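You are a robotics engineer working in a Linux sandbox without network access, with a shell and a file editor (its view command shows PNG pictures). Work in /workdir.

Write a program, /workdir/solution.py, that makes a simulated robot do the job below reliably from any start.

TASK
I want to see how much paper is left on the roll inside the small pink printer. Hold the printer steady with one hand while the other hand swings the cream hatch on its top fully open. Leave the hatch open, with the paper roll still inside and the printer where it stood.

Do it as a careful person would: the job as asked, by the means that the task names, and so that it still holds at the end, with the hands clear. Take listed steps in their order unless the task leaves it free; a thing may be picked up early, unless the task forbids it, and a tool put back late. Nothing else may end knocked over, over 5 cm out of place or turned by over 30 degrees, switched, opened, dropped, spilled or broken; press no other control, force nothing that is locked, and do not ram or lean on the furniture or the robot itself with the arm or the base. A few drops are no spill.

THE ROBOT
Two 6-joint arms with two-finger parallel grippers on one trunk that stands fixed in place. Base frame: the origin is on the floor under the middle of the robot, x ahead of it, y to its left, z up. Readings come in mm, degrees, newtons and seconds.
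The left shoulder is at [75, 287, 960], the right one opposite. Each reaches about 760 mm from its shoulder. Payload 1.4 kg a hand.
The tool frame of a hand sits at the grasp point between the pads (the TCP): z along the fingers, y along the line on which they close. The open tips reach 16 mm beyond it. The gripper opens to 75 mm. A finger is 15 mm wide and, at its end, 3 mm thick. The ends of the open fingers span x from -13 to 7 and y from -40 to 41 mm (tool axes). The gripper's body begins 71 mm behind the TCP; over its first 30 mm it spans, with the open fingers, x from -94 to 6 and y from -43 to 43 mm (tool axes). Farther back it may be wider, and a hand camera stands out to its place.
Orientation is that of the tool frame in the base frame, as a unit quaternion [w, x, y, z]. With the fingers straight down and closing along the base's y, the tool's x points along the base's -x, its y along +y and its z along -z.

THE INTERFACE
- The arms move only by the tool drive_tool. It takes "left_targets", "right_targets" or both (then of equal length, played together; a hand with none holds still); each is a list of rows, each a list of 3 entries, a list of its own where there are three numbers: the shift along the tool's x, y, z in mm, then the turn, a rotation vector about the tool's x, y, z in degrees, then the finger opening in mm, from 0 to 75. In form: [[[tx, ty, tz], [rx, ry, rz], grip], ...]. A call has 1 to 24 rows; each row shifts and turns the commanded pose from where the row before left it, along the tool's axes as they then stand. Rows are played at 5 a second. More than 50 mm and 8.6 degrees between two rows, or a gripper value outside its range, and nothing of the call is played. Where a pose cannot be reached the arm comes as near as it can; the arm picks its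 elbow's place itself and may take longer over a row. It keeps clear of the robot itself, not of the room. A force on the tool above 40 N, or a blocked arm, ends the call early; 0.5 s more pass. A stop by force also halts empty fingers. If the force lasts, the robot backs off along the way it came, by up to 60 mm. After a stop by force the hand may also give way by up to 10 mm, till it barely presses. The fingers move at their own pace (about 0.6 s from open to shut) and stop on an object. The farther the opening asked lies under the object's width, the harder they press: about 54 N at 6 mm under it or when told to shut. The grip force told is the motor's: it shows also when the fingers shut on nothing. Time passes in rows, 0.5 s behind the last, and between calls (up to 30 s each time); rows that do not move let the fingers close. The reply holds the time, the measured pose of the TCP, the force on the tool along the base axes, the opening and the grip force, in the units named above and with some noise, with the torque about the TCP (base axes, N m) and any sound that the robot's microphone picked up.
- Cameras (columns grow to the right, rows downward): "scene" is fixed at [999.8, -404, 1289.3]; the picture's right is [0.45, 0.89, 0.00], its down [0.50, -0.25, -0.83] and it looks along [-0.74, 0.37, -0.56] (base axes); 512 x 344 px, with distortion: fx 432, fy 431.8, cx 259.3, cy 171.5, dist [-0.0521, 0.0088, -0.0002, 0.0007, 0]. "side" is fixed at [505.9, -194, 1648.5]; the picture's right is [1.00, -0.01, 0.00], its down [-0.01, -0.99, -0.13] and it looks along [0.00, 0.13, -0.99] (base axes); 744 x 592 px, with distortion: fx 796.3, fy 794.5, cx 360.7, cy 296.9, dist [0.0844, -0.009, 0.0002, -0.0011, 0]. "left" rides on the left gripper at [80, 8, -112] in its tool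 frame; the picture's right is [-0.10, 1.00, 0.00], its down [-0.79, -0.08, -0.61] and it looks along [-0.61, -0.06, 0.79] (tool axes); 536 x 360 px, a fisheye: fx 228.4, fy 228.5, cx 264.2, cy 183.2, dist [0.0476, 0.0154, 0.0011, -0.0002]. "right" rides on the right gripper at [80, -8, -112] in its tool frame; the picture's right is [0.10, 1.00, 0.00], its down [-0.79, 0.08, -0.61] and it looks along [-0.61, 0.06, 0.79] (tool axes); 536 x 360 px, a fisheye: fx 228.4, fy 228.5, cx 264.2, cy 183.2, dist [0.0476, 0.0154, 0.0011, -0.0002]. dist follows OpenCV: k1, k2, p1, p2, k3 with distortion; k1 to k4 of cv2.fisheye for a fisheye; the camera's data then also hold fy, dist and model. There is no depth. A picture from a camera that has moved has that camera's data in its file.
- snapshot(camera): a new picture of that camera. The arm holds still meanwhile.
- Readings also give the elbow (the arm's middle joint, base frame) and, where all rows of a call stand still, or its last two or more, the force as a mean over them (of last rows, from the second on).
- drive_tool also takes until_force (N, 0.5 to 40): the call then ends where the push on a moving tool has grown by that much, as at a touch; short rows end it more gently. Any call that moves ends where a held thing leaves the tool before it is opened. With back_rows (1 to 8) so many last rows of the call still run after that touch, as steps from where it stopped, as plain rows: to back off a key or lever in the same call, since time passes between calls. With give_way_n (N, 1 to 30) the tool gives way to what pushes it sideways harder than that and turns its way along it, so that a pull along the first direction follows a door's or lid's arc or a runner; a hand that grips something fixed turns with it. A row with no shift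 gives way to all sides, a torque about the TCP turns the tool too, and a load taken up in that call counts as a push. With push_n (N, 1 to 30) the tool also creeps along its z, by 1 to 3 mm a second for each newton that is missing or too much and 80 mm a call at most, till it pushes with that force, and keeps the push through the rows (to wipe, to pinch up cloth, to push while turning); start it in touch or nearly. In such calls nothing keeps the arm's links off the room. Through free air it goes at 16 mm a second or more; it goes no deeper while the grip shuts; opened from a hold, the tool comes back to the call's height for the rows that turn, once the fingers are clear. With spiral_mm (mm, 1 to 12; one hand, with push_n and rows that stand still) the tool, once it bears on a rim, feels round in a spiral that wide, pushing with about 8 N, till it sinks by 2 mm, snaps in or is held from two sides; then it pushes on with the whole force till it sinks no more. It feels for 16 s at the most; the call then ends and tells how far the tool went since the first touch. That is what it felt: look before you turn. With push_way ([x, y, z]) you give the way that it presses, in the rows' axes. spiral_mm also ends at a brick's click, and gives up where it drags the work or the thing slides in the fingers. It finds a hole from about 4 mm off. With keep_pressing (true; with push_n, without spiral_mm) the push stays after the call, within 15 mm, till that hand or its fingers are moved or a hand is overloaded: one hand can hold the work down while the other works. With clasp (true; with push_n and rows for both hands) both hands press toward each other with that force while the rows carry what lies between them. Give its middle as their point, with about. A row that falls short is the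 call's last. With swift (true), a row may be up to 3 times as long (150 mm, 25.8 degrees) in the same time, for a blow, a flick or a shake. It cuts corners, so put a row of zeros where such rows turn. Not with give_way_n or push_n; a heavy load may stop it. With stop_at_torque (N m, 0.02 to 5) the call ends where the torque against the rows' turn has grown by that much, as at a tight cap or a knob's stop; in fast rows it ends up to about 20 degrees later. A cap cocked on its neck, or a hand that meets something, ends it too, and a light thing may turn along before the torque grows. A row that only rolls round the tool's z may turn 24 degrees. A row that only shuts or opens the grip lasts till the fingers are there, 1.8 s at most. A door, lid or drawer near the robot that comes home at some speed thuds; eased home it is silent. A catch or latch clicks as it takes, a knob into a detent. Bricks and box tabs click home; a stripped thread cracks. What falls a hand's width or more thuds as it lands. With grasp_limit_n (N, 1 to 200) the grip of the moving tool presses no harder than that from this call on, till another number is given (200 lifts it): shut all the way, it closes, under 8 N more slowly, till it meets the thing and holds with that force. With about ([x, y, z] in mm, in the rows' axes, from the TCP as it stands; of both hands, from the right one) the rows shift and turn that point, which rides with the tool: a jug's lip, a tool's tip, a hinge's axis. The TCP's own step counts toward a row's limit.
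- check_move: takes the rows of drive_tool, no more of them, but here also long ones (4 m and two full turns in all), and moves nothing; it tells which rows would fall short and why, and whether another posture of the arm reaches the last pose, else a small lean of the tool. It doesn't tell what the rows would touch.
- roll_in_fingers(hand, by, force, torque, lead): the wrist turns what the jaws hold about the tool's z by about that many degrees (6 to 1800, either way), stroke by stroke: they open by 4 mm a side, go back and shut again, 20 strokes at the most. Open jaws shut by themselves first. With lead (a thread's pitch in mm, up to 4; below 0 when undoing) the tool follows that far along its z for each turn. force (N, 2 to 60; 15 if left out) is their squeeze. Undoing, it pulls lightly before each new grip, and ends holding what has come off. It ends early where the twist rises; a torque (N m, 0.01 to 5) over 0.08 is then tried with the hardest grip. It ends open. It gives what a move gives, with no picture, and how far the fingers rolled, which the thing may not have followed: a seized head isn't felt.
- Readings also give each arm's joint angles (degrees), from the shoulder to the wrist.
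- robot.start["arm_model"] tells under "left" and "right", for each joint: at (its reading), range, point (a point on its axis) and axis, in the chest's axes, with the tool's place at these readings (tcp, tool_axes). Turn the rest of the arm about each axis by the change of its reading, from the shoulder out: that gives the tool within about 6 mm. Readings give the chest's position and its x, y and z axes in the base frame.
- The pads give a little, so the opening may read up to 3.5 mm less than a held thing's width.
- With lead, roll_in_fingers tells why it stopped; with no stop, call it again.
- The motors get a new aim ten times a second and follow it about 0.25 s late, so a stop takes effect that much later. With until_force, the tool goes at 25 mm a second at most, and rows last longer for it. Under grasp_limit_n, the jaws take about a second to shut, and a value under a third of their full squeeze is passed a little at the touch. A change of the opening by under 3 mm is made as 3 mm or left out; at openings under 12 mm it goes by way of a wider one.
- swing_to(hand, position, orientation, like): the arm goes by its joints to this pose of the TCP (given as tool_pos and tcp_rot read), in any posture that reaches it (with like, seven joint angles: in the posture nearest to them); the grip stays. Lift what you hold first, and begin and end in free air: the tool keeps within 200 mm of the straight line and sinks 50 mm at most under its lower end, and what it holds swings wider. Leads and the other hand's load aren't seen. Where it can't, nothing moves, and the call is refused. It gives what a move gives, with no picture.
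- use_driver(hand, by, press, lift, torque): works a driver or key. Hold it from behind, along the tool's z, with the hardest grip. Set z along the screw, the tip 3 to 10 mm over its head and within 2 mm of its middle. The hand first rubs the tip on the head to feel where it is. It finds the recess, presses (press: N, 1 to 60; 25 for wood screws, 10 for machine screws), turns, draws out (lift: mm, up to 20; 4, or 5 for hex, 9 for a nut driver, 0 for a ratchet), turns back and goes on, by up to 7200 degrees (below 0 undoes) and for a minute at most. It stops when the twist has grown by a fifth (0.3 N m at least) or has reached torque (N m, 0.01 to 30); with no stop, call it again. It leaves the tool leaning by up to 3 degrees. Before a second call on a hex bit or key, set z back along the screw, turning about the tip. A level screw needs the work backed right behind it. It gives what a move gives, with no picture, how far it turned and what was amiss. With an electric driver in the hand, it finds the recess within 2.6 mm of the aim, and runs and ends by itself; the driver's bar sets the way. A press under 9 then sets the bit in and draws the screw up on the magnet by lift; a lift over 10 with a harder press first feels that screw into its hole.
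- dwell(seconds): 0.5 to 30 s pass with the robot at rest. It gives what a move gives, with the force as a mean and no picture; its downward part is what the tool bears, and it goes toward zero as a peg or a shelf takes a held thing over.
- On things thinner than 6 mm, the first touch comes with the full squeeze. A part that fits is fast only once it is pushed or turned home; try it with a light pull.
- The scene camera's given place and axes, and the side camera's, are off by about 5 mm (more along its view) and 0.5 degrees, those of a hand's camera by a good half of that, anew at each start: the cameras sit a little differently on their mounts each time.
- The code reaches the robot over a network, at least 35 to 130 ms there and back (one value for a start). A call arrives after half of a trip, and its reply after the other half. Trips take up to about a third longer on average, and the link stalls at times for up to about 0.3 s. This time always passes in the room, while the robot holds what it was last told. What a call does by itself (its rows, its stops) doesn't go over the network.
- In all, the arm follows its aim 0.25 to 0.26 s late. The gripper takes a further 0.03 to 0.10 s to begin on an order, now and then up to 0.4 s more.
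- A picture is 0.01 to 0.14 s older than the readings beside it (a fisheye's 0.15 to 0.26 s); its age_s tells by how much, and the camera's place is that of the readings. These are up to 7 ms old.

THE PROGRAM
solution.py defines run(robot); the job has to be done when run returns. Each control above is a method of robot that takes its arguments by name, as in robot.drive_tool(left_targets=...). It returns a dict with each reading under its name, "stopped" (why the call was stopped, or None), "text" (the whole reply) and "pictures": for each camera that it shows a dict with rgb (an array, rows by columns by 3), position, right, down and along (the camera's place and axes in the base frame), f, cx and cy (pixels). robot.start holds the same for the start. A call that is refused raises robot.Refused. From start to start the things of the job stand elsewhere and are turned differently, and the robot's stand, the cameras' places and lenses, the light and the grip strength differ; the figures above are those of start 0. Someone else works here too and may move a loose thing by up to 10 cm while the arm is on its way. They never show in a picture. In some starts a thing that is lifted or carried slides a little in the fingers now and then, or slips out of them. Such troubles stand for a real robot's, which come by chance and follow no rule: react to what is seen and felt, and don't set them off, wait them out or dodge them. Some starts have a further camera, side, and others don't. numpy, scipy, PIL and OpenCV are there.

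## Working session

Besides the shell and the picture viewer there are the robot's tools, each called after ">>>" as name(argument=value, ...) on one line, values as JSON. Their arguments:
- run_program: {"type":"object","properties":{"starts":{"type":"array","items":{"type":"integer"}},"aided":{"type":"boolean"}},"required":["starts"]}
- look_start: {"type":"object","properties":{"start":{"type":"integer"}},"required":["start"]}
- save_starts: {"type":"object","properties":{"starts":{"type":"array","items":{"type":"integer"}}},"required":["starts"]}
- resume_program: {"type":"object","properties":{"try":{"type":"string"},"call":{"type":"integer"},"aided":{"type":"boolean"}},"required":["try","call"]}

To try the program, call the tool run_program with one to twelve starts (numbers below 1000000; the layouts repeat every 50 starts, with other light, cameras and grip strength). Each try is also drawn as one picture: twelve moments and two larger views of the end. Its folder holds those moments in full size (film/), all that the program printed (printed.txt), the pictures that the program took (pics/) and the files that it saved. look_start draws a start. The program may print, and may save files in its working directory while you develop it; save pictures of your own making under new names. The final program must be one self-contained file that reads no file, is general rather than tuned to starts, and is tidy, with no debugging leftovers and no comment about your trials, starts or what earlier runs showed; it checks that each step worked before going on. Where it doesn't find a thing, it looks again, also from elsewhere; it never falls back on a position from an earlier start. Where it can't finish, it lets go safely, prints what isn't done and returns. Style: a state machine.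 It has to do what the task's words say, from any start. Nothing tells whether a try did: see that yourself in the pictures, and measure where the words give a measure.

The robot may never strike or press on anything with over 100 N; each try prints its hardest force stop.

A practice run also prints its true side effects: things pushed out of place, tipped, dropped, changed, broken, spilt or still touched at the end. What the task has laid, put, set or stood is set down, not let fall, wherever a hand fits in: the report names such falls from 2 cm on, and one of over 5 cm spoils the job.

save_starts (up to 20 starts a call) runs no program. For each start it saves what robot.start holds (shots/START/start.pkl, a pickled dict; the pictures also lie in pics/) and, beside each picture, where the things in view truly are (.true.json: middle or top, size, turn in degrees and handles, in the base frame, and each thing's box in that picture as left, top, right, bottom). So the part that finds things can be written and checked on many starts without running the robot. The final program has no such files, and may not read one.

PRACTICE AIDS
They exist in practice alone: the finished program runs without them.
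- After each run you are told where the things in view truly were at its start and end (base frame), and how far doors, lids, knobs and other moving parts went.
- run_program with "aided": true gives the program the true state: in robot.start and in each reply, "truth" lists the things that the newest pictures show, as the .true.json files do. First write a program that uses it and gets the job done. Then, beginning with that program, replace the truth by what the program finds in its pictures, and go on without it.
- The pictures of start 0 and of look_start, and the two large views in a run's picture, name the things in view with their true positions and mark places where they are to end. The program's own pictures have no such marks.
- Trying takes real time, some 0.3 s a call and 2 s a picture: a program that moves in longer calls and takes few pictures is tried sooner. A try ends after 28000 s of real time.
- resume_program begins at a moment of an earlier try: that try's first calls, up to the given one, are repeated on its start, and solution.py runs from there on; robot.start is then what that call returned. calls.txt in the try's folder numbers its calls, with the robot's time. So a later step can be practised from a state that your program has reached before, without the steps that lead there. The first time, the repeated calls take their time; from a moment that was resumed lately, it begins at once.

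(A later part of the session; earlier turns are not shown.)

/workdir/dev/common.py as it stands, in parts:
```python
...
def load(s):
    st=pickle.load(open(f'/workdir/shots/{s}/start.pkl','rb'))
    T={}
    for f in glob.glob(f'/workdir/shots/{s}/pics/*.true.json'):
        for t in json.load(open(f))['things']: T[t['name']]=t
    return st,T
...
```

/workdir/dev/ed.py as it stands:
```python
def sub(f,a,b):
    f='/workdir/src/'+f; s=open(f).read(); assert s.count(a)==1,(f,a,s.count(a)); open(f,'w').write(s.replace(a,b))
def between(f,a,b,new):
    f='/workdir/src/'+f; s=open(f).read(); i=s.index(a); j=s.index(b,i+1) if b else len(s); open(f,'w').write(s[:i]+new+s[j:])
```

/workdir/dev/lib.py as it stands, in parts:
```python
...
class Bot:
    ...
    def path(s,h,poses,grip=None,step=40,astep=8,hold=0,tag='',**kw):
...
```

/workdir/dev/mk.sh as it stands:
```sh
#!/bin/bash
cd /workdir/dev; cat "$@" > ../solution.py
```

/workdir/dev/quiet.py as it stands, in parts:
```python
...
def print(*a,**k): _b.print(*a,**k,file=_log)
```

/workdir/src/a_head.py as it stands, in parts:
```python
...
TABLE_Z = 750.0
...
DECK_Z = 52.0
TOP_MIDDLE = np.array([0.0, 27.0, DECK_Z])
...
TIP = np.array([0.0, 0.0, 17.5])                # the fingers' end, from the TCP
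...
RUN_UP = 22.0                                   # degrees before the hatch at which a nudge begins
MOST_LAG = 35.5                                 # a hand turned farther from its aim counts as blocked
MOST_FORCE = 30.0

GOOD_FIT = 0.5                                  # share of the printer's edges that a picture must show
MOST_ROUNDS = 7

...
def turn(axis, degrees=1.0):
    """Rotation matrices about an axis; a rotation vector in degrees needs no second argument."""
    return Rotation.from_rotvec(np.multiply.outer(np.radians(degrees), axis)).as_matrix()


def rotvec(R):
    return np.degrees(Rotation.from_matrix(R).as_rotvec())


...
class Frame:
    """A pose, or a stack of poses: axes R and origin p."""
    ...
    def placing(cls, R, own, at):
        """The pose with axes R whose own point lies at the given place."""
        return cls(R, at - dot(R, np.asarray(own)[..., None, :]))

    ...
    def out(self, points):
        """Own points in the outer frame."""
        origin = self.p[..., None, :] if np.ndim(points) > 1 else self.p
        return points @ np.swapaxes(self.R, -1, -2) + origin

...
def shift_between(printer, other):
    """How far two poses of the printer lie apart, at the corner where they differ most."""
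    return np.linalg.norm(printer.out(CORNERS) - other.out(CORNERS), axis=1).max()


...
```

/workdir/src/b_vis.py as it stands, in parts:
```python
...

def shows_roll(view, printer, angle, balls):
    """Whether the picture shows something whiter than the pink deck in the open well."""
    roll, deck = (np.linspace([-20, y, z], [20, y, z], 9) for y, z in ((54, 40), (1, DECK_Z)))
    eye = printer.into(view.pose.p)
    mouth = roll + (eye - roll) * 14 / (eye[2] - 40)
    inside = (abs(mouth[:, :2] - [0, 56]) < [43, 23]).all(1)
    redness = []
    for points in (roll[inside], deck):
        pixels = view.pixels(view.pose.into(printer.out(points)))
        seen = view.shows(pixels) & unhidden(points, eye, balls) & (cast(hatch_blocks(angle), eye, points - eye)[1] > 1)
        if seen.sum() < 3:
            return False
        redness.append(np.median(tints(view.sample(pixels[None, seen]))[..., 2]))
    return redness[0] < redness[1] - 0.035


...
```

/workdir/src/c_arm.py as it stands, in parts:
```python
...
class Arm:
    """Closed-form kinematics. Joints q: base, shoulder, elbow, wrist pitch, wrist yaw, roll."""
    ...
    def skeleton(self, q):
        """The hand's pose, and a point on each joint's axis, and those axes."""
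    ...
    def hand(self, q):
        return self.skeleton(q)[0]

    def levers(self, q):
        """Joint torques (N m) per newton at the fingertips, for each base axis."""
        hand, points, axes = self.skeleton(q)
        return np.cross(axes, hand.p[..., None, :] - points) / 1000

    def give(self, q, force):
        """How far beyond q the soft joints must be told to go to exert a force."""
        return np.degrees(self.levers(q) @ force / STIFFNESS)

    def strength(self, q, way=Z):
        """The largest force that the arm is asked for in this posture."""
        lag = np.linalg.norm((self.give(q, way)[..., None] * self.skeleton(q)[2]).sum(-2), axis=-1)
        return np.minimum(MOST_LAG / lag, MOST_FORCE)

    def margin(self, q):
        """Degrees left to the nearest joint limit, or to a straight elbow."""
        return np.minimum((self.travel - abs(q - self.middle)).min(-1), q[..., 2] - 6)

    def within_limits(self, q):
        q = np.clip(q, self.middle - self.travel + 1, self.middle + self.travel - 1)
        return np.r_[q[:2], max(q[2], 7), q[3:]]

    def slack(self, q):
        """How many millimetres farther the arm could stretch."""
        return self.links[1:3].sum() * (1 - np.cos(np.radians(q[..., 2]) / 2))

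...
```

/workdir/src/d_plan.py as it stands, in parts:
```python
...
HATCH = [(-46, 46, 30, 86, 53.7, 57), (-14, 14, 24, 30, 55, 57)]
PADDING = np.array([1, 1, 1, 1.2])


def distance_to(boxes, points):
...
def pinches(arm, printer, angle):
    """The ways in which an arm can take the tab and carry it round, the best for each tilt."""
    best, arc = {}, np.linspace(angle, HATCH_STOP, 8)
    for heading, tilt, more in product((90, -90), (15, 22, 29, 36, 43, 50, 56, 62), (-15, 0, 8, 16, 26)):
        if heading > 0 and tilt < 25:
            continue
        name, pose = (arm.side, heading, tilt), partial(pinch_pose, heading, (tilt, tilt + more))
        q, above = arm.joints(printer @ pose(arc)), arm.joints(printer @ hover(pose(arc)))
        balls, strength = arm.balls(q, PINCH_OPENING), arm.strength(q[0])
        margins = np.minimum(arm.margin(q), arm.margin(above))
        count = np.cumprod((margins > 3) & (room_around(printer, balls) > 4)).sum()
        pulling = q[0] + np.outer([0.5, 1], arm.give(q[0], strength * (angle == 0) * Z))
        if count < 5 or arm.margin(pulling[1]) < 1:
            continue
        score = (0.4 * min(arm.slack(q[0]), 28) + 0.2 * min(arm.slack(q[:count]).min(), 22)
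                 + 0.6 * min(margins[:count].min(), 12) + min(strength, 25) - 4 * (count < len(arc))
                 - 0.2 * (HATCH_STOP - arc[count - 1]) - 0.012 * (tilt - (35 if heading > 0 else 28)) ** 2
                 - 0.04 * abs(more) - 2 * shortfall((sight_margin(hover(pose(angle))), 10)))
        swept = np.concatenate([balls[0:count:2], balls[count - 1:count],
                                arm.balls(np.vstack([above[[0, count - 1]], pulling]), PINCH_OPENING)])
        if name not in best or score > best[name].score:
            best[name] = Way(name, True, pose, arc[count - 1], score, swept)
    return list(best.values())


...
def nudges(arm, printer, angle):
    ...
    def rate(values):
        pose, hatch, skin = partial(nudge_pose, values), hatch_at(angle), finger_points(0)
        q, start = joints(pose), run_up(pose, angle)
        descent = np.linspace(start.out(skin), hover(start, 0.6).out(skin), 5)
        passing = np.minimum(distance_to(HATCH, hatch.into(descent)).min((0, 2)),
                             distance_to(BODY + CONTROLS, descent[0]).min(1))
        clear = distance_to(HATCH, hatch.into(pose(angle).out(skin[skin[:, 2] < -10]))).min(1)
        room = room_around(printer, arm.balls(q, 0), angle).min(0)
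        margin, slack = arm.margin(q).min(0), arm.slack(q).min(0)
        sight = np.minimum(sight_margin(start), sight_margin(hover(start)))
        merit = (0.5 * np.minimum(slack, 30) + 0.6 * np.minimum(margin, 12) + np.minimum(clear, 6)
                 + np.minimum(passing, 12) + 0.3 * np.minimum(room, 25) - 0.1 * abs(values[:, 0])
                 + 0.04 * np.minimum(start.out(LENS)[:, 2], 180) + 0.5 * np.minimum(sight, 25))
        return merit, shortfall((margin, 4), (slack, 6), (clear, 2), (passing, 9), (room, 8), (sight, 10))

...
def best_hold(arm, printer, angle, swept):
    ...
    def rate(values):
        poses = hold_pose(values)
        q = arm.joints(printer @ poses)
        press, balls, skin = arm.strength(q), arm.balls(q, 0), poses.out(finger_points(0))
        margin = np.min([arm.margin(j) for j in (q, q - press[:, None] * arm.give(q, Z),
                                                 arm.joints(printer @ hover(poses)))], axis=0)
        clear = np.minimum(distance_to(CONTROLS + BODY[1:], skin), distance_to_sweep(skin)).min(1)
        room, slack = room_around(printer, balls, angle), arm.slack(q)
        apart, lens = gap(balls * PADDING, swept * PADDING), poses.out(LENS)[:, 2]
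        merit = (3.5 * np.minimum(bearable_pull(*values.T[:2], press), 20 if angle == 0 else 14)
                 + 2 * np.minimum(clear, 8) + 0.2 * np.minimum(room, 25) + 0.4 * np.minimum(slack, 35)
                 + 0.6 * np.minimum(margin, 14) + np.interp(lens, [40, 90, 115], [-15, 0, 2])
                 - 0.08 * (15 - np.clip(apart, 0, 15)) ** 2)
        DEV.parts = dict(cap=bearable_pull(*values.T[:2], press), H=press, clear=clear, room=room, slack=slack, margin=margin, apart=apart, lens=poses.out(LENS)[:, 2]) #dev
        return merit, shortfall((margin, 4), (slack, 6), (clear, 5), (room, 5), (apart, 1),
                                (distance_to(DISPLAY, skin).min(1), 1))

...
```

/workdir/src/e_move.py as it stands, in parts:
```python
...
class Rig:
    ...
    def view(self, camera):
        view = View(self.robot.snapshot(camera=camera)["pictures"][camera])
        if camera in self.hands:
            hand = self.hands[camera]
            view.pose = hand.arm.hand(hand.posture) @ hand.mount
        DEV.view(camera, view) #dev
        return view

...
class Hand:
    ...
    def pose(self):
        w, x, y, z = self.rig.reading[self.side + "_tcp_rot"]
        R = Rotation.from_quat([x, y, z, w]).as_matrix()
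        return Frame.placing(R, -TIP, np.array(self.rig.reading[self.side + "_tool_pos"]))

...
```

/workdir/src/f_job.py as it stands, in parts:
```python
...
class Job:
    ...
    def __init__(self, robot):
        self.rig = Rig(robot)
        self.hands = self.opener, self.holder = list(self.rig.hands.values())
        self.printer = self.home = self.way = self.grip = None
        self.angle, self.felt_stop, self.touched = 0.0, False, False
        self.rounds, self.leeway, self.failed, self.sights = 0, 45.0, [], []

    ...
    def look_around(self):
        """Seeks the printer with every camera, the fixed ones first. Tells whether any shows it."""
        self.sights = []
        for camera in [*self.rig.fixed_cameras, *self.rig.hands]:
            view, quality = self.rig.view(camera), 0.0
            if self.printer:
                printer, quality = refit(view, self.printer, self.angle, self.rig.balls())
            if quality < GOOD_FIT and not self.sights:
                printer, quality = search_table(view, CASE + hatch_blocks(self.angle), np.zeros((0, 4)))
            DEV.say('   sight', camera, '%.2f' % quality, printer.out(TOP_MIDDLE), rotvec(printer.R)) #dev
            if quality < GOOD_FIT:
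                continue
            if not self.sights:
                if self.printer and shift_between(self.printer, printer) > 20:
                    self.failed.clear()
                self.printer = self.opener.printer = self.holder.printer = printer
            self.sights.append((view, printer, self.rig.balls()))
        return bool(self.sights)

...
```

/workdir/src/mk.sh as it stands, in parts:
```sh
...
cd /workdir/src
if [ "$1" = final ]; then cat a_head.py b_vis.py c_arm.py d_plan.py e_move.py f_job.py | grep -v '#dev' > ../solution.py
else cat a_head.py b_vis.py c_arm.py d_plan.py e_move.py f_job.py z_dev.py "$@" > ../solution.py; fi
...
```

```bash
cd /workdir/src; python3 - <<'EOF'
import sys; sys.path.insert(0,'/workdir/dev')
from ed import *
between('a_head.py','MOST_LAG = ','MOST_FORCE','''MOST_LAG = (208.0, 35.5)                        # mm and degrees; a hand farther from its aim counts as blocked
LEAST_BEND = 13.0                               # a straighter elbow moves unsteadily
''')
sub('a_head.py','MOST_ROUNDS = 7','MOST_ROUNDS = 8')
between('c_arm.py','        lag = np.linalg.norm((self.give','    def margin(','''        give = self.give(q, way)[..., None]
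        shift = np.linalg.norm((1000 * np.radians(give) * self.levers(q)).sum(-2), axis=-1)
        twist = np.linalg.norm((give * self.skeleton(q)[2]).sum(-2), axis=-1)
        return np.minimum(np.minimum(MOST_LAG[0] / shift, MOST_LAG[1] / twist), MOST_FORCE)

''')
sub('c_arm.py','q[..., 2] - 6)','q[..., 2] - LEAST_BEND)')
sub('c_arm.py','max(q[2], 7)','max(q[2], LEAST_BEND)')
sub('d_plan.py','0.4 * np.minimum(slack, 35)','np.interp(slack, *SLACK_MERIT)')
sub('d_plan.py','0.4 * min(arm.slack(q[0]), 28)','np.interp(arm.slack(q[0]), *SLACK_MERIT)')
sub('d_plan.py','0.5 * np.minimum(slack, 30)','np.interp(slack, *SLACK_MERIT)')
sub('d_plan.py','PADDING = np.array([1, 1, 1, 1.2])\n','PADDING = np.array([1, 1, 1, 1.2])\nSLACK_MERIT = ([6, 22, 35], [0, 14, 18])        # what spare reach is worth, as the readings are off\n')
sub('b_vis.py','def shows_roll','''def standing(printer, eye):
    """A pose set upright, and moved along the line of sight till it stands on the table."""
    sight, yaw = printer.out(TOP_MIDDLE) - eye, np.degrees(np.arctan2(printer.R[1, 0], printer.R[0, 0]))
    return Frame.placing(turn(Z, yaw), TOP_MIDDLE, eye + sight * (TABLE_Z + DECK_Z - eye[2]) / sight[2])


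def shows_roll''')
between('f_job.py','                if self.printer and shift_between','            self.sights.append','''                found = standing(printer, view.pose.p)
                if self.printer and shift_between(self.printer, found) > 20:
                    self.failed.clear()
                self.printer = self.opener.printer = self.holder.printer = found
''')
sub('f_job.py','= 0, 45.0, [], []','= 0, 50.0, [], []')
EOF
./mk.sh x3.py; cd ../dev; cat > t.py <<'EOF'
from base import *
st,_=load(0)
for h,q in (('left',[-58.2,72.1,41.8,19.4,57.4,223.]),('right',[52,83.3,25,15.9,-51.3,-232.2]),('left',[-65.8,62.9,66.1,0.2,46.2,249.1]),('left',[-32.4,38.5,114.4,-26.3,-29,278.9]),('right',[34,72.8,24.5,36.2,1.6,-179.4])):
    arm=Arm(st,h); q=np.array(q); F=arm.strength(q); o=[]
    for sg in (-1,1):
        a,b=arm.hand(q),arm.hand(q+arm.give(q,sg*F*Z)); o+=[np.linalg.norm(a.out(-TIP)-b.out(-TIP)),np.linalg.norm(rotvec(a.R.T@b.R))]
    print('%.1f'%F,np.array(o))
EOF
python3 t.py; export OMP_NUM_THREADS=1; (python3 tplan.py 1 9 15 $(seq 100 118) > /tmp/p1.txt &  python3 tplan.py $(seq 119 140) > /tmp/p2.txt; wait); cat /tmp/p1.txt /tmp/p2.txt | sed 's/ c [0-9]* r [0-9]*//; s/ m [0-9]*//; s/\[[^]]*\] cap/cap/' | awk 'NR<4 || /None/ || / sl 1?[0-9] / || / s 1?[0-9] / || / S 1[0-9] /'
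```

```text
1285 ../solution.py
26.8 [204.4  31.3 189.5  30.3]
22.7 [203.3  30.3 192.5  29.6]
25.2 [202.2  33.5 189.   32.5]
18.7 [183.   35.4 186.   35.6]
18.0 [188.5  29.9 205.6  29.9]
1 l 90 (62, 78) 90 sl 20 S 19 hv 37 cap 17 H 29 s 179 a 4 lens 105 2s
9 r 90 (56, 72) 90 sl 20 S 18 hv 50 cap 13 H 20 s 269 a 8 lens 118 3s
15 l 90 (62, 70) 105 sl 33 S 26 hv 16 cap 14 H 23 s 23 a 7 lens 89 5s
106[ 626 -175 44] l -90 (62, 62) 105 sl 22 S 14 hv 65 cap 14 H 28 s 146 a 11 lens 114 4s
110[616 5 257] l 90 (50, 66) 105 sl 13 S 18 hv 51 cap 19 H 25 s 58 a 5 lens 97 5s
117[ 604 -130 217] l 90 (62, 88) 75 sl 10 S 14 hv 25 cap 13 H 18 s 213 a 7 lens 115 1s
124[586 109 349] r 90 (62, 88) 75 sl 7 S 18 hv 50 cap 13 H 22 s 218 a 8 lens 110 1s
134[624 2 196] l 90 (62, 78) 90 sl 16 S 20 hv 40 cap 15 H 22 s 110 a 5 lens 112 2s
```

```bash
cd /workdir/src; wc -l *.py; cat mk.sh; cat a_head.py c_arm.py d_plan.py
```

```text
  117 a_head.py
  347 b_vis.py
  129 c_arm.py
  209 d_plan.py
  190 e_move.py
  233 f_job.py
   22 x1.py
    1 x2.py
    1 x3.py
   59 z_dev.py
 1308 total
#!/bin/bash
# mk.sh [hookfile]  -> dev build ;  mk.sh final -> clean build
cd /workdir/src
if [ "$1" = final ]; then cat a_head.py b_vis.py c_arm.py d_plan.py e_move.py f_job.py | grep -v '#dev' > ../solution.py
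else cat a_head.py b_vis.py c_arm.py d_plan.py e_move.py f_job.py z_dev.py "$@" > ../solution.py; fi
python3 -m py_compile ../solution.py && wc -l ../solution.py
"""Open the hatch of the small pink printer.

One hand pins the printer to the table with its shut fingertips. The other pinches the hatch's
tab, pulls the catch open and carries the hatch round to its stop. Units: mm, degrees, newtons.

Printer frame: origin on the table under the printer, y from the paper tray to the hinge, z up.
Hand frame: the tool's axes, with the origin at the very end of the fingers.
"""
from collections import namedtuple
from functools import partial
from itertools import permutations, product

import cv2
import numpy as np
from scipy.spatial.distance import cdist
from scipy.spatial.transform import Rotation

X, Y, Z = np.eye(3)
TABLE_Z = 750.0

# The printer.
DECK_Z = 52.0
TOP_MIDDLE = np.array([0.0, 27.0, DECK_Z])
CORNERS = np.array([[x, y, DECK_Z] for x in (-52, 52) for y in (-32, 86)])
HINGE = np.array([0.0, 86.0, 53.0])
TAB = np.array([0.0, 26.5, 56.0])
TAB_WIDTH = 28.0
INNER_FACE = np.array([0.0, 42.0, 53.7])        # where fingertips push the opened hatch on
HATCH_STOP = 105.0
ANGLES = np.arange(0.0, 111.0, 2.5)

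# The hands and arms.
TIP = np.array([0.0, 0.0, 17.5])                # the fingers' end, from the TCP
TOE = np.array([6.7, 0.0, 0.0])                 # that end's corner on the camera's side
LENS = np.array([80.0, 0.0, -129.5])
STIFFNESS = np.array([80.0, 80.0, 80.0, 10.0, 10.0, 10.0])      # N m per radian
PINCH_OPENING = 40.0
RUN_UP = 22.0                                   # degrees before the hatch at which a nudge begins
MOST_LAG = (208.0, 35.5)                        # mm and degrees; a hand farther from its aim counts as blocked
LEAST_BEND = 13.0                               # a straighter elbow moves unsteadily
MOST_FORCE = 30.0

GOOD_FIT = 0.5                                  # share of the printer's edges that a picture must show
MOST_ROUNDS = 8


# ---------------------------------------------------------------------------- geometry

def unit(v):
    return v / np.maximum(np.linalg.norm(v, axis=-1, keepdims=True), 1e-9)


def dot(a, b):
    return (a * b).sum(-1)


def turn(axis, degrees=1.0):
    """Rotation matrices about an axis; a rotation vector in degrees needs no second argument."""
    return Rotation.from_rotvec(np.multiply.outer(np.radians(degrees), axis)).as_matrix()


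def rotvec(R):
    return np.degrees(Rotation.from_matrix(R).as_rotvec())


def aim(heading, tilt, roll=0.0):
    """Hand axes, tilted from straight down toward a heading. At roll 0 the camera is below."""
    return turn(Z, heading) @ turn(Y, 180.0 - tilt) @ turn(Z, roll)


class Frame:
    """A pose, or a stack of poses: axes R and origin p."""

    def __init__(self, R, p):
        self.R, self.p = np.asarray(R, float), np.asarray(p, float)

    @classmethod
    def placing(cls, R, own, at):
        """The pose with axes R whose own point lies at the given place."""
        return cls(R, at - dot(R, np.asarray(own)[..., None, :]))

    def __matmul__(self, other):
        return Frame(self.R @ other.R, self.p + dot(self.R, other.p[..., None, :]))

    def __getitem__(self, index):
        return Frame(self.R[index], self.p[index])

    def inverse(self):
        return Frame(self.R.T, -self.p @ self.R)

    def shifted(self, by):
        return Frame(self.R, self.p + by)

    def out(self, points):
        """Own points in the outer frame."""
        origin = self.p[..., None, :] if np.ndim(points) > 1 else self.p
        return points @ np.swapaxes(self.R, -1, -2) + origin

    def into(self, points):
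        return (points - self.p) @ self.R


def hatch_at(angle):
    """Carries points of the shut hatch to where they are at this opening angle."""
    return Frame.placing(turn(-X, angle), HINGE, HINGE)


def shift_between(printer, other):
    """How far two poses of the printer lie apart, at the corner where they differ most."""
    return np.linalg.norm(printer.out(CORNERS) - other.out(CORNERS), axis=1).max()


def hinge_angle(points):
    """How far round the hinge points of the printer frame lie."""
    return np.degrees(np.arctan2(points[..., 2] - HINGE[2], HINGE[1] - points[..., 1]))


# ---------------------------------------------------------------------------- arms

def finger_points(opening):
    """Points on the skin of both fingers, in the hand frame."""
    return np.array([[x, side * (opening / 2 + 2.6 + 0.3 * max(0, back - 3)), -back]
                     for back in (0, 5, 11, 18, 26, 36, 48, 62)
                     for x in np.linspace(TOE[0], -6 - back, 3 + back // 8)
                     for side in (-1, 1)])


def hand_balls(opening):
    """Balls (x, y, z, radius) that cover a hand and its camera, in the hand frame."""
    finger = [(0, 6, 6), (-1, 16, 7), (-12, 16, 7), (-2, 30, 9), (-15, 30, 9), (-27, 30, 9),
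              (-4, 46, 11), (-22, 46, 11), (-41, 46, 11), (-7, 65, 15), (-32, 65, 15), (-58, 65, 15)]
    balls = [[x, side * (opening / 2 + max(1, 0.2 * back - 2)), -back, radius]
             for x, back, radius in finger for side in (-1, 1)]
    balls += [[x, y, -90, 20] for x in (-10, -44, -78) for y in (-30, 0, 30)]
    balls += [[-44, 0, z, 34] for z in (-118, -143, -168, -193)]
    balls += [[x, 0, -132, radius] for x, radius in ((0, 14), (25, 14), (50, 14), (80, 24))]
    return np.array(balls, float)


def gap(balls, others):
    """The least distance between a set of balls (or each of a stack of sets) and other balls."""
    flat, others = balls.reshape(-1, 4), others.reshape(-1, 4)
    nearest = np.concatenate([(cdist(part[:, :3], others[:, :3]) - others[:, 3]).min(1)
                              for part in np.array_split(flat, len(flat) // 4000 + 1)])
    return (nearest - flat[:, 3]).reshape(balls.shape[:-1]).min(-1)


class Arm:
    """Closed-form kinematics. Joints q: base, shoulder, elbow, wrist pitch, wrist yaw, roll."""

    def __init__(self, start, side):
        model, moving = start["arm_model"][side], [0, 1, 3, 4, 5, 6]
        chest = Frame(np.transpose(start["chest axes"]), start["chest position"])
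        points = chest.out(np.array(model["point"])[moving])
        axes = np.array(model["axis"])[moving] @ chest.R.T
        hand = chest @ Frame(np.transpose(model["tool_axes"]), model["tcp"]) @ Frame(np.eye(3), TIP)
        wrist = points[5] + axes[5] * dot(points[4] - points[5], axes[5])
        self.side, self.base = side, np.append(points[0, :2], points[1, 2])
        self.wrist = hand.into(wrist)
        self.links = np.linalg.norm(np.diff([self.base, *points[1:4], wrist], axis=0), axis=1)
        self.middle = np.zeros(6)
        q = self.joints(hand)
        sense = np.sign(dot(self.skeleton(q)[2], axes))
        ranges = np.array(model["range"])[moving]
        self.middle = q + sense * (ranges.mean(1) - np.array(model["at"])[moving])
        self.travel = np.ptp(ranges, axis=1) / 2

    def joints(self, hand):
        """Joint angles for hand poses; the elbow comes out straight where they are too far."""
        offset, upper, lower, last = self.links
        wrist, fingers = hand.out(self.wrist), hand.R[..., 2]
        ahead = unit((wrist - self.base) * [1, 1, 0])
        across = np.cross(Z, ahead)
        link = unit(fingers - across * dot(fingers, across)[..., None])
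        pivot = np.cross(link, across)
        span = wrist - last * link - self.base - offset * ahead
        length = np.clip(np.linalg.norm(span, axis=-1), 30, upper + lower - 1e-6)
        shoulder = np.arctan2(dot(span, ahead), span[..., 2]) - np.arccos(
            (upper ** 2 + length ** 2 - lower ** 2) / (2 * upper * length))
        elbow = np.arccos((length ** 2 - upper ** 2 - lower ** 2) / (2 * upper * lower))
        q = np.stack([np.arctan2(ahead[..., 1], ahead[..., 0]), shoulder, elbow,
                      np.arctan2(dot(link, ahead), link[..., 2]) - shoulder - elbow,
                      np.arctan2(dot(fingers, across), dot(fingers, link)),
                      np.arctan2(-dot(pivot, hand.R[..., 1]), dot(pivot, hand.R[..., 0]))], -1)
        return self.middle + (np.degrees(q) - self.middle + 180) % 360 - 180

    def skeleton(self, q):
        """The hand's pose, and a point on each joint's axis, and those axes."""
        a = np.radians(np.moveaxis(q, -1, 0))[..., None]
        ahead = np.cos(a[0]) * X + np.sin(a[0]) * Y
        across = np.cross(Z, ahead)
        points = [self.base + 0 * ahead, self.base + self.links[0] * ahead]
        for length, pitch in zip(self.links[1:], np.cumsum(a[1:4], axis=0)):
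            link = np.sin(pitch) * ahead + np.cos(pitch) * Z
            points.append(points[-1] + length * link)
        pivot = np.cross(link, across)
        z = np.cos(a[4]) * link + np.sin(a[4]) * across
        x = np.cos(a[5]) * pivot + np.sin(a[5]) * np.cross(z, pivot)
        hand = Frame.placing(np.stack([x, np.cross(z, x), z], -1), self.wrist, points[-1])
        return (hand, np.stack(points + points[-1:], -2),
                np.stack([Z + 0 * ahead, across, across, across, pivot, z], -2))

    def hand(self, q):
        return self.skeleton(q)[0]

    def levers(self, q):
        """Joint torques (N m) per newton at the fingertips, for each base axis."""
        hand, points, axes = self.skeleton(q)
        return np.cross(axes, hand.p[..., None, :] - points) / 1000

    def give(self, q, force):
        """How far beyond q the soft joints must be told to go to exert a force."""
        return np.degrees(self.levers(q) @ force / STIFFNESS)

    def strength(self, q, way=Z):
        """The largest force that the arm is asked for in this posture."""
        give = self.give(q, way)[..., None]
        shift = np.linalg.norm((1000 * np.radians(give) * self.levers(q)).sum(-2), axis=-1)
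        twist = np.linalg.norm((give * self.skeleton(q)[2]).sum(-2), axis=-1)
        return np.minimum(np.minimum(MOST_LAG[0] / shift, MOST_LAG[1] / twist), MOST_FORCE)

    def margin(self, q):
        """Degrees left to the nearest joint limit, or to a straight elbow."""
        return np.minimum((self.travel - abs(q - self.middle)).min(-1), q[..., 2] - LEAST_BEND)

    def within_limits(self, q):
        q = np.clip(q, self.middle - self.travel + 1, self.middle + self.travel - 1)
        return np.r_[q[:2], max(q[2], LEAST_BEND), q[3:]]

    def slack(self, q):
        """How many millimetres farther the arm could stretch."""
        return self.links[1:3].sum() * (1 - np.cos(np.radians(q[..., 2]) / 2))

    def balls(self, q, opening):
        """Balls that cover the hand and the forearm, in the base frame."""
        hand, points, axes = self.skeleton(q)
        elbow, bend, wrist = (points[..., i, :] for i in (2, 3, 4))
        across, pivot = axes[..., 1, :], axes[..., 4, :]
        arm = [wrist + 40 * pivot, wrist + 70 * pivot, (wrist + bend) / 2 + 15 * pivot,
               bend + 15 * across, bend - 15 * across, *np.linspace(bend, elbow, 6)[1:]]
        own = hand_balls(opening)
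        centres = np.concatenate([hand.out(own[:, :3]), np.stack(arm, -2)], -2)
        radii = np.r_[own[:, 3], 36, 38, 40, [42] * 7]
        return np.concatenate([centres, radii[:, None] + 0 * centres[..., :1]], -1)


# ---------------------------------------------------------------------------- planning

# A way to move the hatch: pose(angle) is the hand's pose, swept are the balls that it passes through.
Way = namedtuple("Way", "name pinched pose end score swept")
Plan = namedtuple("Plan", "opener holder way hold score")

BODY = [(-52, 52, -32, 86, 0, 52), (-52, 52, 29, 86, 0, 57), (-36, 36, -86, -32, 0, 12)]
CONTROLS = [(-37, -19, -18, -8, 52, 63), (-33, -23, -22, -4, 52, 63),       # dial
            (-7, 7, -22, -8, 52, 55), (14, 34, -21, -12, 52, 58)]           # key, switch
DISPLAY = (-31, 15, 8, 20, 52, 53)
HATCH = [(-46, 46, 30, 86, 53.7, 57), (-14, 14, 24, 30, 55, 57)]
PADDING = np.array([1, 1, 1, 1.2])
SLACK_MERIT = ([6, 22, 35], [0, 14, 18])        # what spare reach is worth, as the readings are off


def distance_to(boxes, points):
    boxes = np.reshape(boxes, (-1, 3, 2))
    beyond = abs(points[..., None, :] - boxes.mean(2)) - np.ptp(boxes, axis=2) / 2
    return np.linalg.norm(np.maximum(beyond, 0), axis=-1).min(-1)


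def distance_to_sweep(points):
    """Distance of points from the room that the hatch and its tab swing through."""
    local = points - HINGE
    radius, aside = np.hypot(local[..., 1], local[..., 2]), abs(local[..., 0])
    return np.minimum(*(np.hypot(np.maximum(radius - r, 0), np.maximum(aside - half, 0))
                        for r, half in ((56, 46), (62, 14))))


def room_around(printer, balls, angle=0.0):
    """Clearance of everything behind the fingers from the printer and from things on the table."""
    bulky = balls[..., balls.reshape(-1, *balls.shape[-2:])[0, :, 3] > 12, :]
    centres = printer.into(bulky[..., :3])
    distance = np.minimum(distance_to(BODY + CONTROLS, centres), centres[..., 2] - 15)
    if angle > 0:
        distance = np.minimum(distance, distance_to(HATCH, hatch_at(angle).into(centres)))
    return (distance - bulky[..., 3]).min(-1)


def shortfall(*pairs):
    """By how much values lie under their least allowed values, in sum."""
    return sum(np.maximum(least - value, 0) for value, least in pairs)


def optimise(rate, low, high):
    """Climbs from the best of many random numbers; rate gives their merit and their shortfall.

    Returns the best numbers and their score, which is minus infinity where they still fall short.
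    """
    def score(values):
        merit, short = rate(values.reshape(-1, len(low)))
        return (merit - 10 * short).reshape(values.shape[:-1])

    random, span = np.random.default_rng(0), np.subtract(high, low)
    values = random.uniform(low, high, (1500, len(low)))
    best = values[np.argsort(-score(values))[:26]]
    for spread in 0.12 * 0.88 ** np.arange(24):
        values = np.clip([best, *random.normal(best, spread * span, (7, *best.shape))], low, high)
        scores = score(values)
        kept = np.argsort(-scores.max(0))[:-1]
        best = values[scores.argmax(0)[kept], kept]
    return best[0], (scores.max() if rate(best[:1])[1][0] < 3 else -np.inf)


def hover(hand, share=1.0):
    """The pose from which a hand looks at its goal and comes down on it, or a share of the way there."""
    up = np.clip(DECK_Z + 55 - hand.p[..., 2:], 20, 55)
    return hand.shifted(share * (up * Z - (80 - up) * hand.R[..., 2]))


def sight_margin(hand):
    """By how many degrees the middle of the printer's top lies inside the picture of a hand's camera."""
    x, y, z = np.moveaxis(dot(np.swapaxes(hand.R, -1, -2), (TOP_MIDDLE - hand.out(LENS))[..., None, :]), -1, 0)
    return np.minimum(44 - abs(np.degrees(np.arctan2(x, z)) + 38), 55 - abs(np.degrees(np.arctan2(y, np.hypot(x, z)))))


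def touching(R, normal, point):
    """The shut fingertips, with axes R, standing on a point of a surface."""
    ends = finger_points(0)[:6]
    weights = np.exp(-2 * (normal @ R) @ ends.T)
    return Frame.placing(R, weights @ ends / weights.sum(-1, keepdims=True), point)


def pinch_pose(heading, tilts, angle):
    """The opening hand with the tab between its toes, in the printer frame, at a hatch angle."""
    ramp = tilts[0] if heading > 0 else 90 - tilts[0]
    toe = [0, 27.9 - 2.85 / np.tan(np.radians(ramp)), DECK_Z]
    shut = Frame.placing(aim(heading, tilts[0]), TOE, toe)
    R = aim(heading, np.interp(angle, [0, HATCH_STOP], tilts))
    return Frame.placing(R, shut.into(TAB), hatch_at(angle).out(TAB))


def pinches(arm, printer, angle):
    """The ways in which an arm can take the tab and carry it round, the best for each tilt."""
    best, arc = {}, np.linspace(angle, HATCH_STOP, 8)
    for heading, tilt, more in product((90, -90), (15, 22, 29, 36, 43, 50, 56, 62), (-15, 0, 8, 16, 26)):
        if heading > 0 and tilt < 25:
            continue
        name, pose = (arm.side, heading, tilt), partial(pinch_pose, heading, (tilt, tilt + more))
        q, above = arm.joints(printer @ pose(arc)), arm.joints(printer @ hover(pose(arc)))
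        balls, strength = arm.balls(q, PINCH_OPENING), arm.strength(q[0])
        margins = np.minimum(arm.margin(q), arm.margin(above))
        count = np.cumprod((margins > 3) & (room_around(printer, balls) > 4)).sum()
        pulling = q[0] + np.outer([0.5, 1], arm.give(q[0], strength * (angle == 0) * Z))
        if count < 5 or arm.margin(pulling[1]) < 1:
            continue
        score = (np.interp(arm.slack(q[0]), *SLACK_MERIT) + 0.2 * min(arm.slack(q[:count]).min(), 22)
                 + 0.6 * min(margins[:count].min(), 12) + min(strength, 25) - 4 * (count < len(arc))
                 - 0.2 * (HATCH_STOP - arc[count - 1]) - 0.012 * (tilt - (35 if heading > 0 else 28)) ** 2
                 - 0.04 * abs(more) - 2 * shortfall((sight_margin(hover(pose(angle))), 10)))
        swept = np.concatenate([balls[0:count:2], balls[count - 1:count],
                                arm.balls(np.vstack([above[[0, count - 1]], pulling]), PINCH_OPENING)])
        if name not in best or score > best[name].score:
            best[name] = Way(name, True, pose, arc[count - 1], score, swept)
    return list(best.values())


def nudge_pose(values, angle):
    """The shut fingertips against the inner face of the hatch, from x, heading, tilt and roll."""
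    (x, *angles), hatch = values.T, hatch_at(angle)
    return touching(aim(*angles), -hatch.R[:, 2], hatch.out(INNER_FACE) + np.multiply.outer(x, X))


def run_up(pose, angle):
    """Where a nudge begins: short of the hatch, and not under it."""
    start = pose(angle - RUN_UP)
    return start.shifted(-np.maximum(start.p[..., 1:2] + 12 - hatch_at(angle).out(TAB)[1], 0) * Y)


def nudges(arm, printer, angle):
    """The best way, if there is one, for an arm to push on a hatch that already stands well open."""
    def joints(pose):
        start = run_up(pose, angle)
        return np.array([arm.joints(printer @ p) for p in (hover(start), start, pose(angle), pose(HATCH_STOP))])

    def rate(values):
        pose, hatch, skin = partial(nudge_pose, values), hatch_at(angle), finger_points(0)
        q, start = joints(pose), run_up(pose, angle)
        descent = np.linspace(start.out(skin), hover(start, 0.6).out(skin), 5)
        passing = np.minimum(distance_to(HATCH, hatch.into(descent)).min((0, 2)),
                             distance_to(BODY + CONTROLS, descent[0]).min(1))
        clear = distance_to(HATCH, hatch.into(pose(angle).out(skin[skin[:, 2] < -10]))).min(1)
        room = room_around(printer, arm.balls(q, 0), angle).min(0)
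        margin, slack = arm.margin(q).min(0), arm.slack(q).min(0)
        sight = np.minimum(sight_margin(start), sight_margin(hover(start)))
        merit = (np.interp(slack, *SLACK_MERIT) + 0.6 * np.minimum(margin, 12) + np.minimum(clear, 6)
                 + np.minimum(passing, 12) + 0.3 * np.minimum(room, 25) - 0.1 * abs(values[:, 0])
                 + 0.04 * np.minimum(start.out(LENS)[:, 2], 180) + 0.5 * np.minimum(sight, 25))
        return merit, shortfall((margin, 4), (slack, 6), (clear, 2), (passing, 9), (room, 8), (sight, 10))

    if angle < 45:
        return []
    values, score = optimise(rate, [-34, -30, 10, -180], [34, 210, 70, 180])
    pose = partial(nudge_pose, values)
    way = Way((arm.side, "nudge"), False, pose, HATCH_STOP, score, arm.balls(joints(pose), 0))
    return [way] if np.isfinite(score) else []


def hold_pose(values):
    """The shut fingertips standing on the deck, from x, y, heading, tilt and roll."""
    x, y, *angles = values.T
    return touching(aim(*angles), Z, np.stack([x, y, DECK_Z + 0 * x], -1))


def bearable_pull(x, y, press):
    """The pull on the tab at which the printer, pressed down at x, y, tips sideways or forward."""
    return np.minimum(10 + press * (48 - abs(x)) / 62, 2.7 + press * (82 + y) / 108)


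def best_hold(arm, printer, angle, swept):
    """Where and how an arm best presses on the bare deck, clear of the other hand's way."""
    def rate(values):
        poses = hold_pose(values)
        q = arm.joints(printer @ poses)
        press, balls, skin = arm.strength(q), arm.balls(q, 0), poses.out(finger_points(0))
        margin = np.min([arm.margin(j) for j in (q, q - press[:, None] * arm.give(q, Z),
                                                 arm.joints(printer @ hover(poses)))], axis=0)
        clear = np.minimum(distance_to(CONTROLS + BODY[1:], skin), distance_to_sweep(skin)).min(1)
        room, slack = room_around(printer, balls, angle), arm.slack(q)
        apart, lens = gap(balls * PADDING, swept * PADDING), poses.out(LENS)[:, 2]
        merit = (3.5 * np.minimum(bearable_pull(*values.T[:2], press), 20 if angle == 0 else 14)
                 + 2 * np.minimum(clear, 8) + 0.2 * np.minimum(room, 25) + np.interp(slack, *SLACK_MERIT)
                 + 0.6 * np.minimum(margin, 14) + np.interp(lens, [40, 90, 115], [-15, 0, 2])
                 - 0.08 * (15 - np.clip(apart, 0, 15)) ** 2)
        DEV.parts = dict(cap=bearable_pull(*values.T[:2], press), H=press, clear=clear, room=room, slack=slack, margin=margin, apart=apart, lens=poses.out(LENS)[:, 2]) #dev
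        return merit, shortfall((margin, 4), (slack, 6), (clear, 5), (room, 5), (apart, 1),
                                (distance_to(DISPLAY, skin).min(1), 1))

    toward = -printer.into(arm.base)
    heading = np.degrees(np.arctan2(toward[1], toward[0]))
    values, score = optimise(rate, [-39, -2, heading - 110, 15, -125], [39, 18, heading + 110, 70, 125])
    DEV.best[score] = str(values.round()) + ' '.join(' %s %.0f' % (k, v[0]) for k, v in DEV.parts.items()) #dev
    return hold_pose(values), score


def make_plan(hands, angle, failed):
    """Shares out the two roles so that both arms reach and keep clear of each other."""
    plans = []
    for opener, holder in permutations(hands):
        ways = pinches(opener.arm, opener.printer, angle) + nudges(opener.arm, opener.printer, angle)
        ways = [way._replace(score=way.score - 15 * failed.count(way.name)) for way in ways]
        for way in sorted(ways, key=lambda w: -w.score)[:7]:
            hold, score = best_hold(holder.arm, holder.printer, angle, way.swept)
            if np.isfinite(score):
                plans.append(Plan(opener, holder, way, hold, score + way.score))
                DEV.best[plans[-1].score] = DEV.best[score] #dev
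    return max(plans, key=lambda plan: plan.score, default=None)
```

```bash
cd /workdir/src; cat e_move.py
```

```text
# ---------------------------------------------------------------------------- moving

class Trouble(Exception):
    """A step did not work."""


class Rig:
    """The robot with its newest readings and its two hands."""

    def __init__(self, robot):
        self.robot, self.reading = robot, robot.start
        self.hands = {side: Hand(self, side) for side in ("left", "right")}
        self.fixed_cameras = [name for name in robot.start["pictures"] if name not in self.hands]

    def play(self, hand, control, arguments):
        """Calls a control that moves a hand. A call that ends early leaves both aiming at where they stand."""
        before = {other: other.q for other in self.hands.values()}
        try:
            self.reading = control(**arguments)
        except self.robot.Refused as refusal:
            raise Trouble(f"a move was refused: {refusal}") from refusal
        reason = self.reading["stopped"] or next((key for key in self.reading if "out of reach" in key), None)
        if reason:
            if hand.anchor is None:
                before[hand] = hand.q
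            for other in self.hands.values() if self.reading["stopped"] else [hand]:
                other.command, other.anchor, other.aim_known = before[other], None, False
            raise Trouble(f"a move of the {hand.side} arm ended early: {reason}")

    def view(self, camera):
        view = View(self.robot.snapshot(camera=camera)["pictures"][camera])
        if camera in self.hands:
            hand = self.hands[camera]
            view.pose = hand.arm.hand(hand.posture) @ hand.mount
        DEV.view(camera, view) #dev
        return view

    def balls(self):
        """Both hands and forearms, in the printer frame."""
        return np.vstack([hand.balls() for hand in self.hands.values()])


class Hand:
    """One arm in motion. Its readings are a little off, so it keeps its own pose of the printer."""

    def __init__(self, rig, side):
        self.rig, self.side, self.arm = rig, side, Arm(rig.reading, side)
        self.command, self.opening = self.q, min(self.width, 75.0)
        self.anchor, self.effort = None, 1.0
        self.aim_known, self.at_work = True, False
        self.mount = camera_mount(View(rig.reading["pictures"][side]), self.pose, self.opening)
        self.printer = Frame(np.eye(3), [2000, 0, TABLE_Z])
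        inward = -np.sign(self.arm.base[1])
        self.lookouts = [self.arm.joints(Frame(aim(0, tilt), self.arm.base + [x, inward * y, 30]))
                         for x, y, tilt in ((260, 0, 20), (400, 150, 30), (420, -60, 35))]
        self.rest = self.lookouts[0]

    @property
    def pose(self):
        w, x, y, z = self.rig.reading[self.side + "_tcp_rot"]
        R = Rotation.from_quat([x, y, z, w]).as_matrix()
        return Frame.placing(R, -TIP, np.array(self.rig.reading[self.side + "_tool_pos"]))

    @property
    def local(self):
        return self.printer.inverse() @ self.pose

    @property
    def q(self):
        return self.arm.joints(self.pose)

    @property
    def posture(self):
        """The joints as read; while pressing, those at the first touch, as a load bends the arm."""
        return self.q if self.anchor is None else self.anchor

    @property
    def width(self):
        return self.rig.reading[self.side + "_opening"]

    def balls(self, q=None):
        balls = self.arm.balls(self.posture if q is None else q, self.width)
        balls[..., :3] = self.printer.into(balls[..., :3])
        return balls

    def joints_for(self, local):
        q = self.arm.joints(self.printer @ local)
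        if np.min(self.arm.margin(q)) < 0:
            raise Trouble(f"the {self.side} arm does not reach")
        return q

    def drive(self, *waypoints, opening=None, step=40.0, wait=0):
        """Moves the command along straight lines in joint space, at most step mm a row."""
        if opening is not None:
            self.opening = opening
        path = [self.command]
        for q in waypoints:
            probe = self.arm.hand(np.linspace(path[-1], q, 21))
            shift = np.linalg.norm(np.diff(probe.out(-TIP), axis=0), axis=1).max()
            twist = np.linalg.norm(rotvec(probe.R[1:] @ probe.R[:-1].swapaxes(1, 2)), axis=1).max()
            path += list(np.linspace(path[-1], q, int(20 * max(shift / step, twist / 7.5)) + 2)[1:])
        path = np.array(path + path[-1:] * wait)
        if self.arm.margin(path[-1]) < -2:
            raise Trouble(f"the {self.side} arm is at the end of its reach")
        poses = self.arm.hand(path)
        tcp = poses.out(-TIP)
        rows = [[((tcp[i + 1] - tcp[i]) @ R).tolist(), rotvec(R.T @ poses.R[i + 1]).tolist(), float(self.opening)]
                for i, R in enumerate(poses.R[:-1])]
        for first in range(0, len(rows), 24):
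            self.rig.play(self, self.rig.robot.drive_tool, {self.side + "_targets": rows[first:first + 24]})
            self.command = path[min(first + 24, len(rows))]

    def move(self, *poses, **options):
        """Moves through poses given in the printer frame."""
        self.drive(*(self.joints_for(pose) for pose in poses), **options)

    def set_opening(self, opening):
        self.drive(opening=opening, wait=3)

    def exert(self, q, force):
        """Pushes from the posture q with a force given in the printer frame."""
        self.drive(q + self.arm.give(q, self.printer.R @ force), step=15.0, wait=1)

    def press(self, share):
        """Presses straight down from where the fingertips stand, with a share of the arm's strength."""
        self.anchor = self.q
        try:
            self.exert(self.anchor, -share * self.effort * self.arm.strength(self.anchor) * Z)
        except Trouble:
            self.effort *= 0.9
            raise

    def relax(self):
        """Takes all load off the hand."""
        self.drive(self.arm.within_limits(self.posture), step=25.0)
        self.anchor = None

    def has_tab(self):
        return abs(self.width - TAB_WIDTH + 1) < 3

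    def let_go(self):
        """If the hand is at the printer, unloads it, frees the tab and lifts the hand clear."""
        if self.at_work:
            self.relax()
            if 0 < self.opening < PINCH_OPENING:
                self.set_opening(PINCH_OPENING)
            way_up = [self.arm.joints(self.printer @ pose) for pose in (self.local.shifted(15 * Z), hover(self.local))]
            self.drive(*map(self.arm.within_limits, way_up), step=15.0)
            self.at_work = False

    def realign(self):
        """After a move that ended early, makes the robot's aim agree with the command again."""
        if not self.aim_known:
            pose = self.arm.hand(self.command)
            self.aim_known = True
            self.rig.play(self, self.rig.robot.swing_to, {
                "hand": self.side, "position": pose.out(-TIP).tolist(),
                "orientation": np.roll(Rotation.from_matrix(pose.R).as_quat(), 1).tolist(),
                "like": list(self.rig.reading[self.side + "_joint angles"])})

    def look(self, angle, wide=False):
        """Corrects this hand's pose of the printer with its camera. Tells whether it saw it."""
        printer, quality = refit(self.rig.view(self.side), self.printer, angle, self.rig.balls(), wide)
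        DEV.look(self, printer, quality) #dev
        if quality > GOOD_FIT:
            self.printer = printer
        return quality > GOOD_FIT

    def settle(self, goal, tolerance):
        """Brings the fingertips to a pose in spite of the joints' friction. Tells whether it did."""
        q = self.joints_for(goal)
        for attempt in range(10):
            self.drive(self.command + q - self.q, step=15.0)
            DEV.say('   settle', self.local.p - goal.p, rotvec(self.local.R @ goal.R.T), self.command - self.q) #dev
            if (abs(self.local.p - goal.p) < np.multiply(tolerance, 1 + 0.1 * attempt)).all():
                return True
        return False

    def land(self, goal, tolerance, angle):
        """Sets the fingertips down lightly at a pose, and checks that with the camera."""
        for _ in range(4):
            self.settle(goal.shifted(6 * Z), (2.0, 2.0, 3.0))
            self.look(angle)
            if self.settle(goal, tolerance):
                self.look(angle)
                if (abs(self.local.p - goal.p) < np.add(tolerance, 0.8)).all():
                    return
        raise Trouble(f"the {self.side} fingers did not come down at their place")
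```

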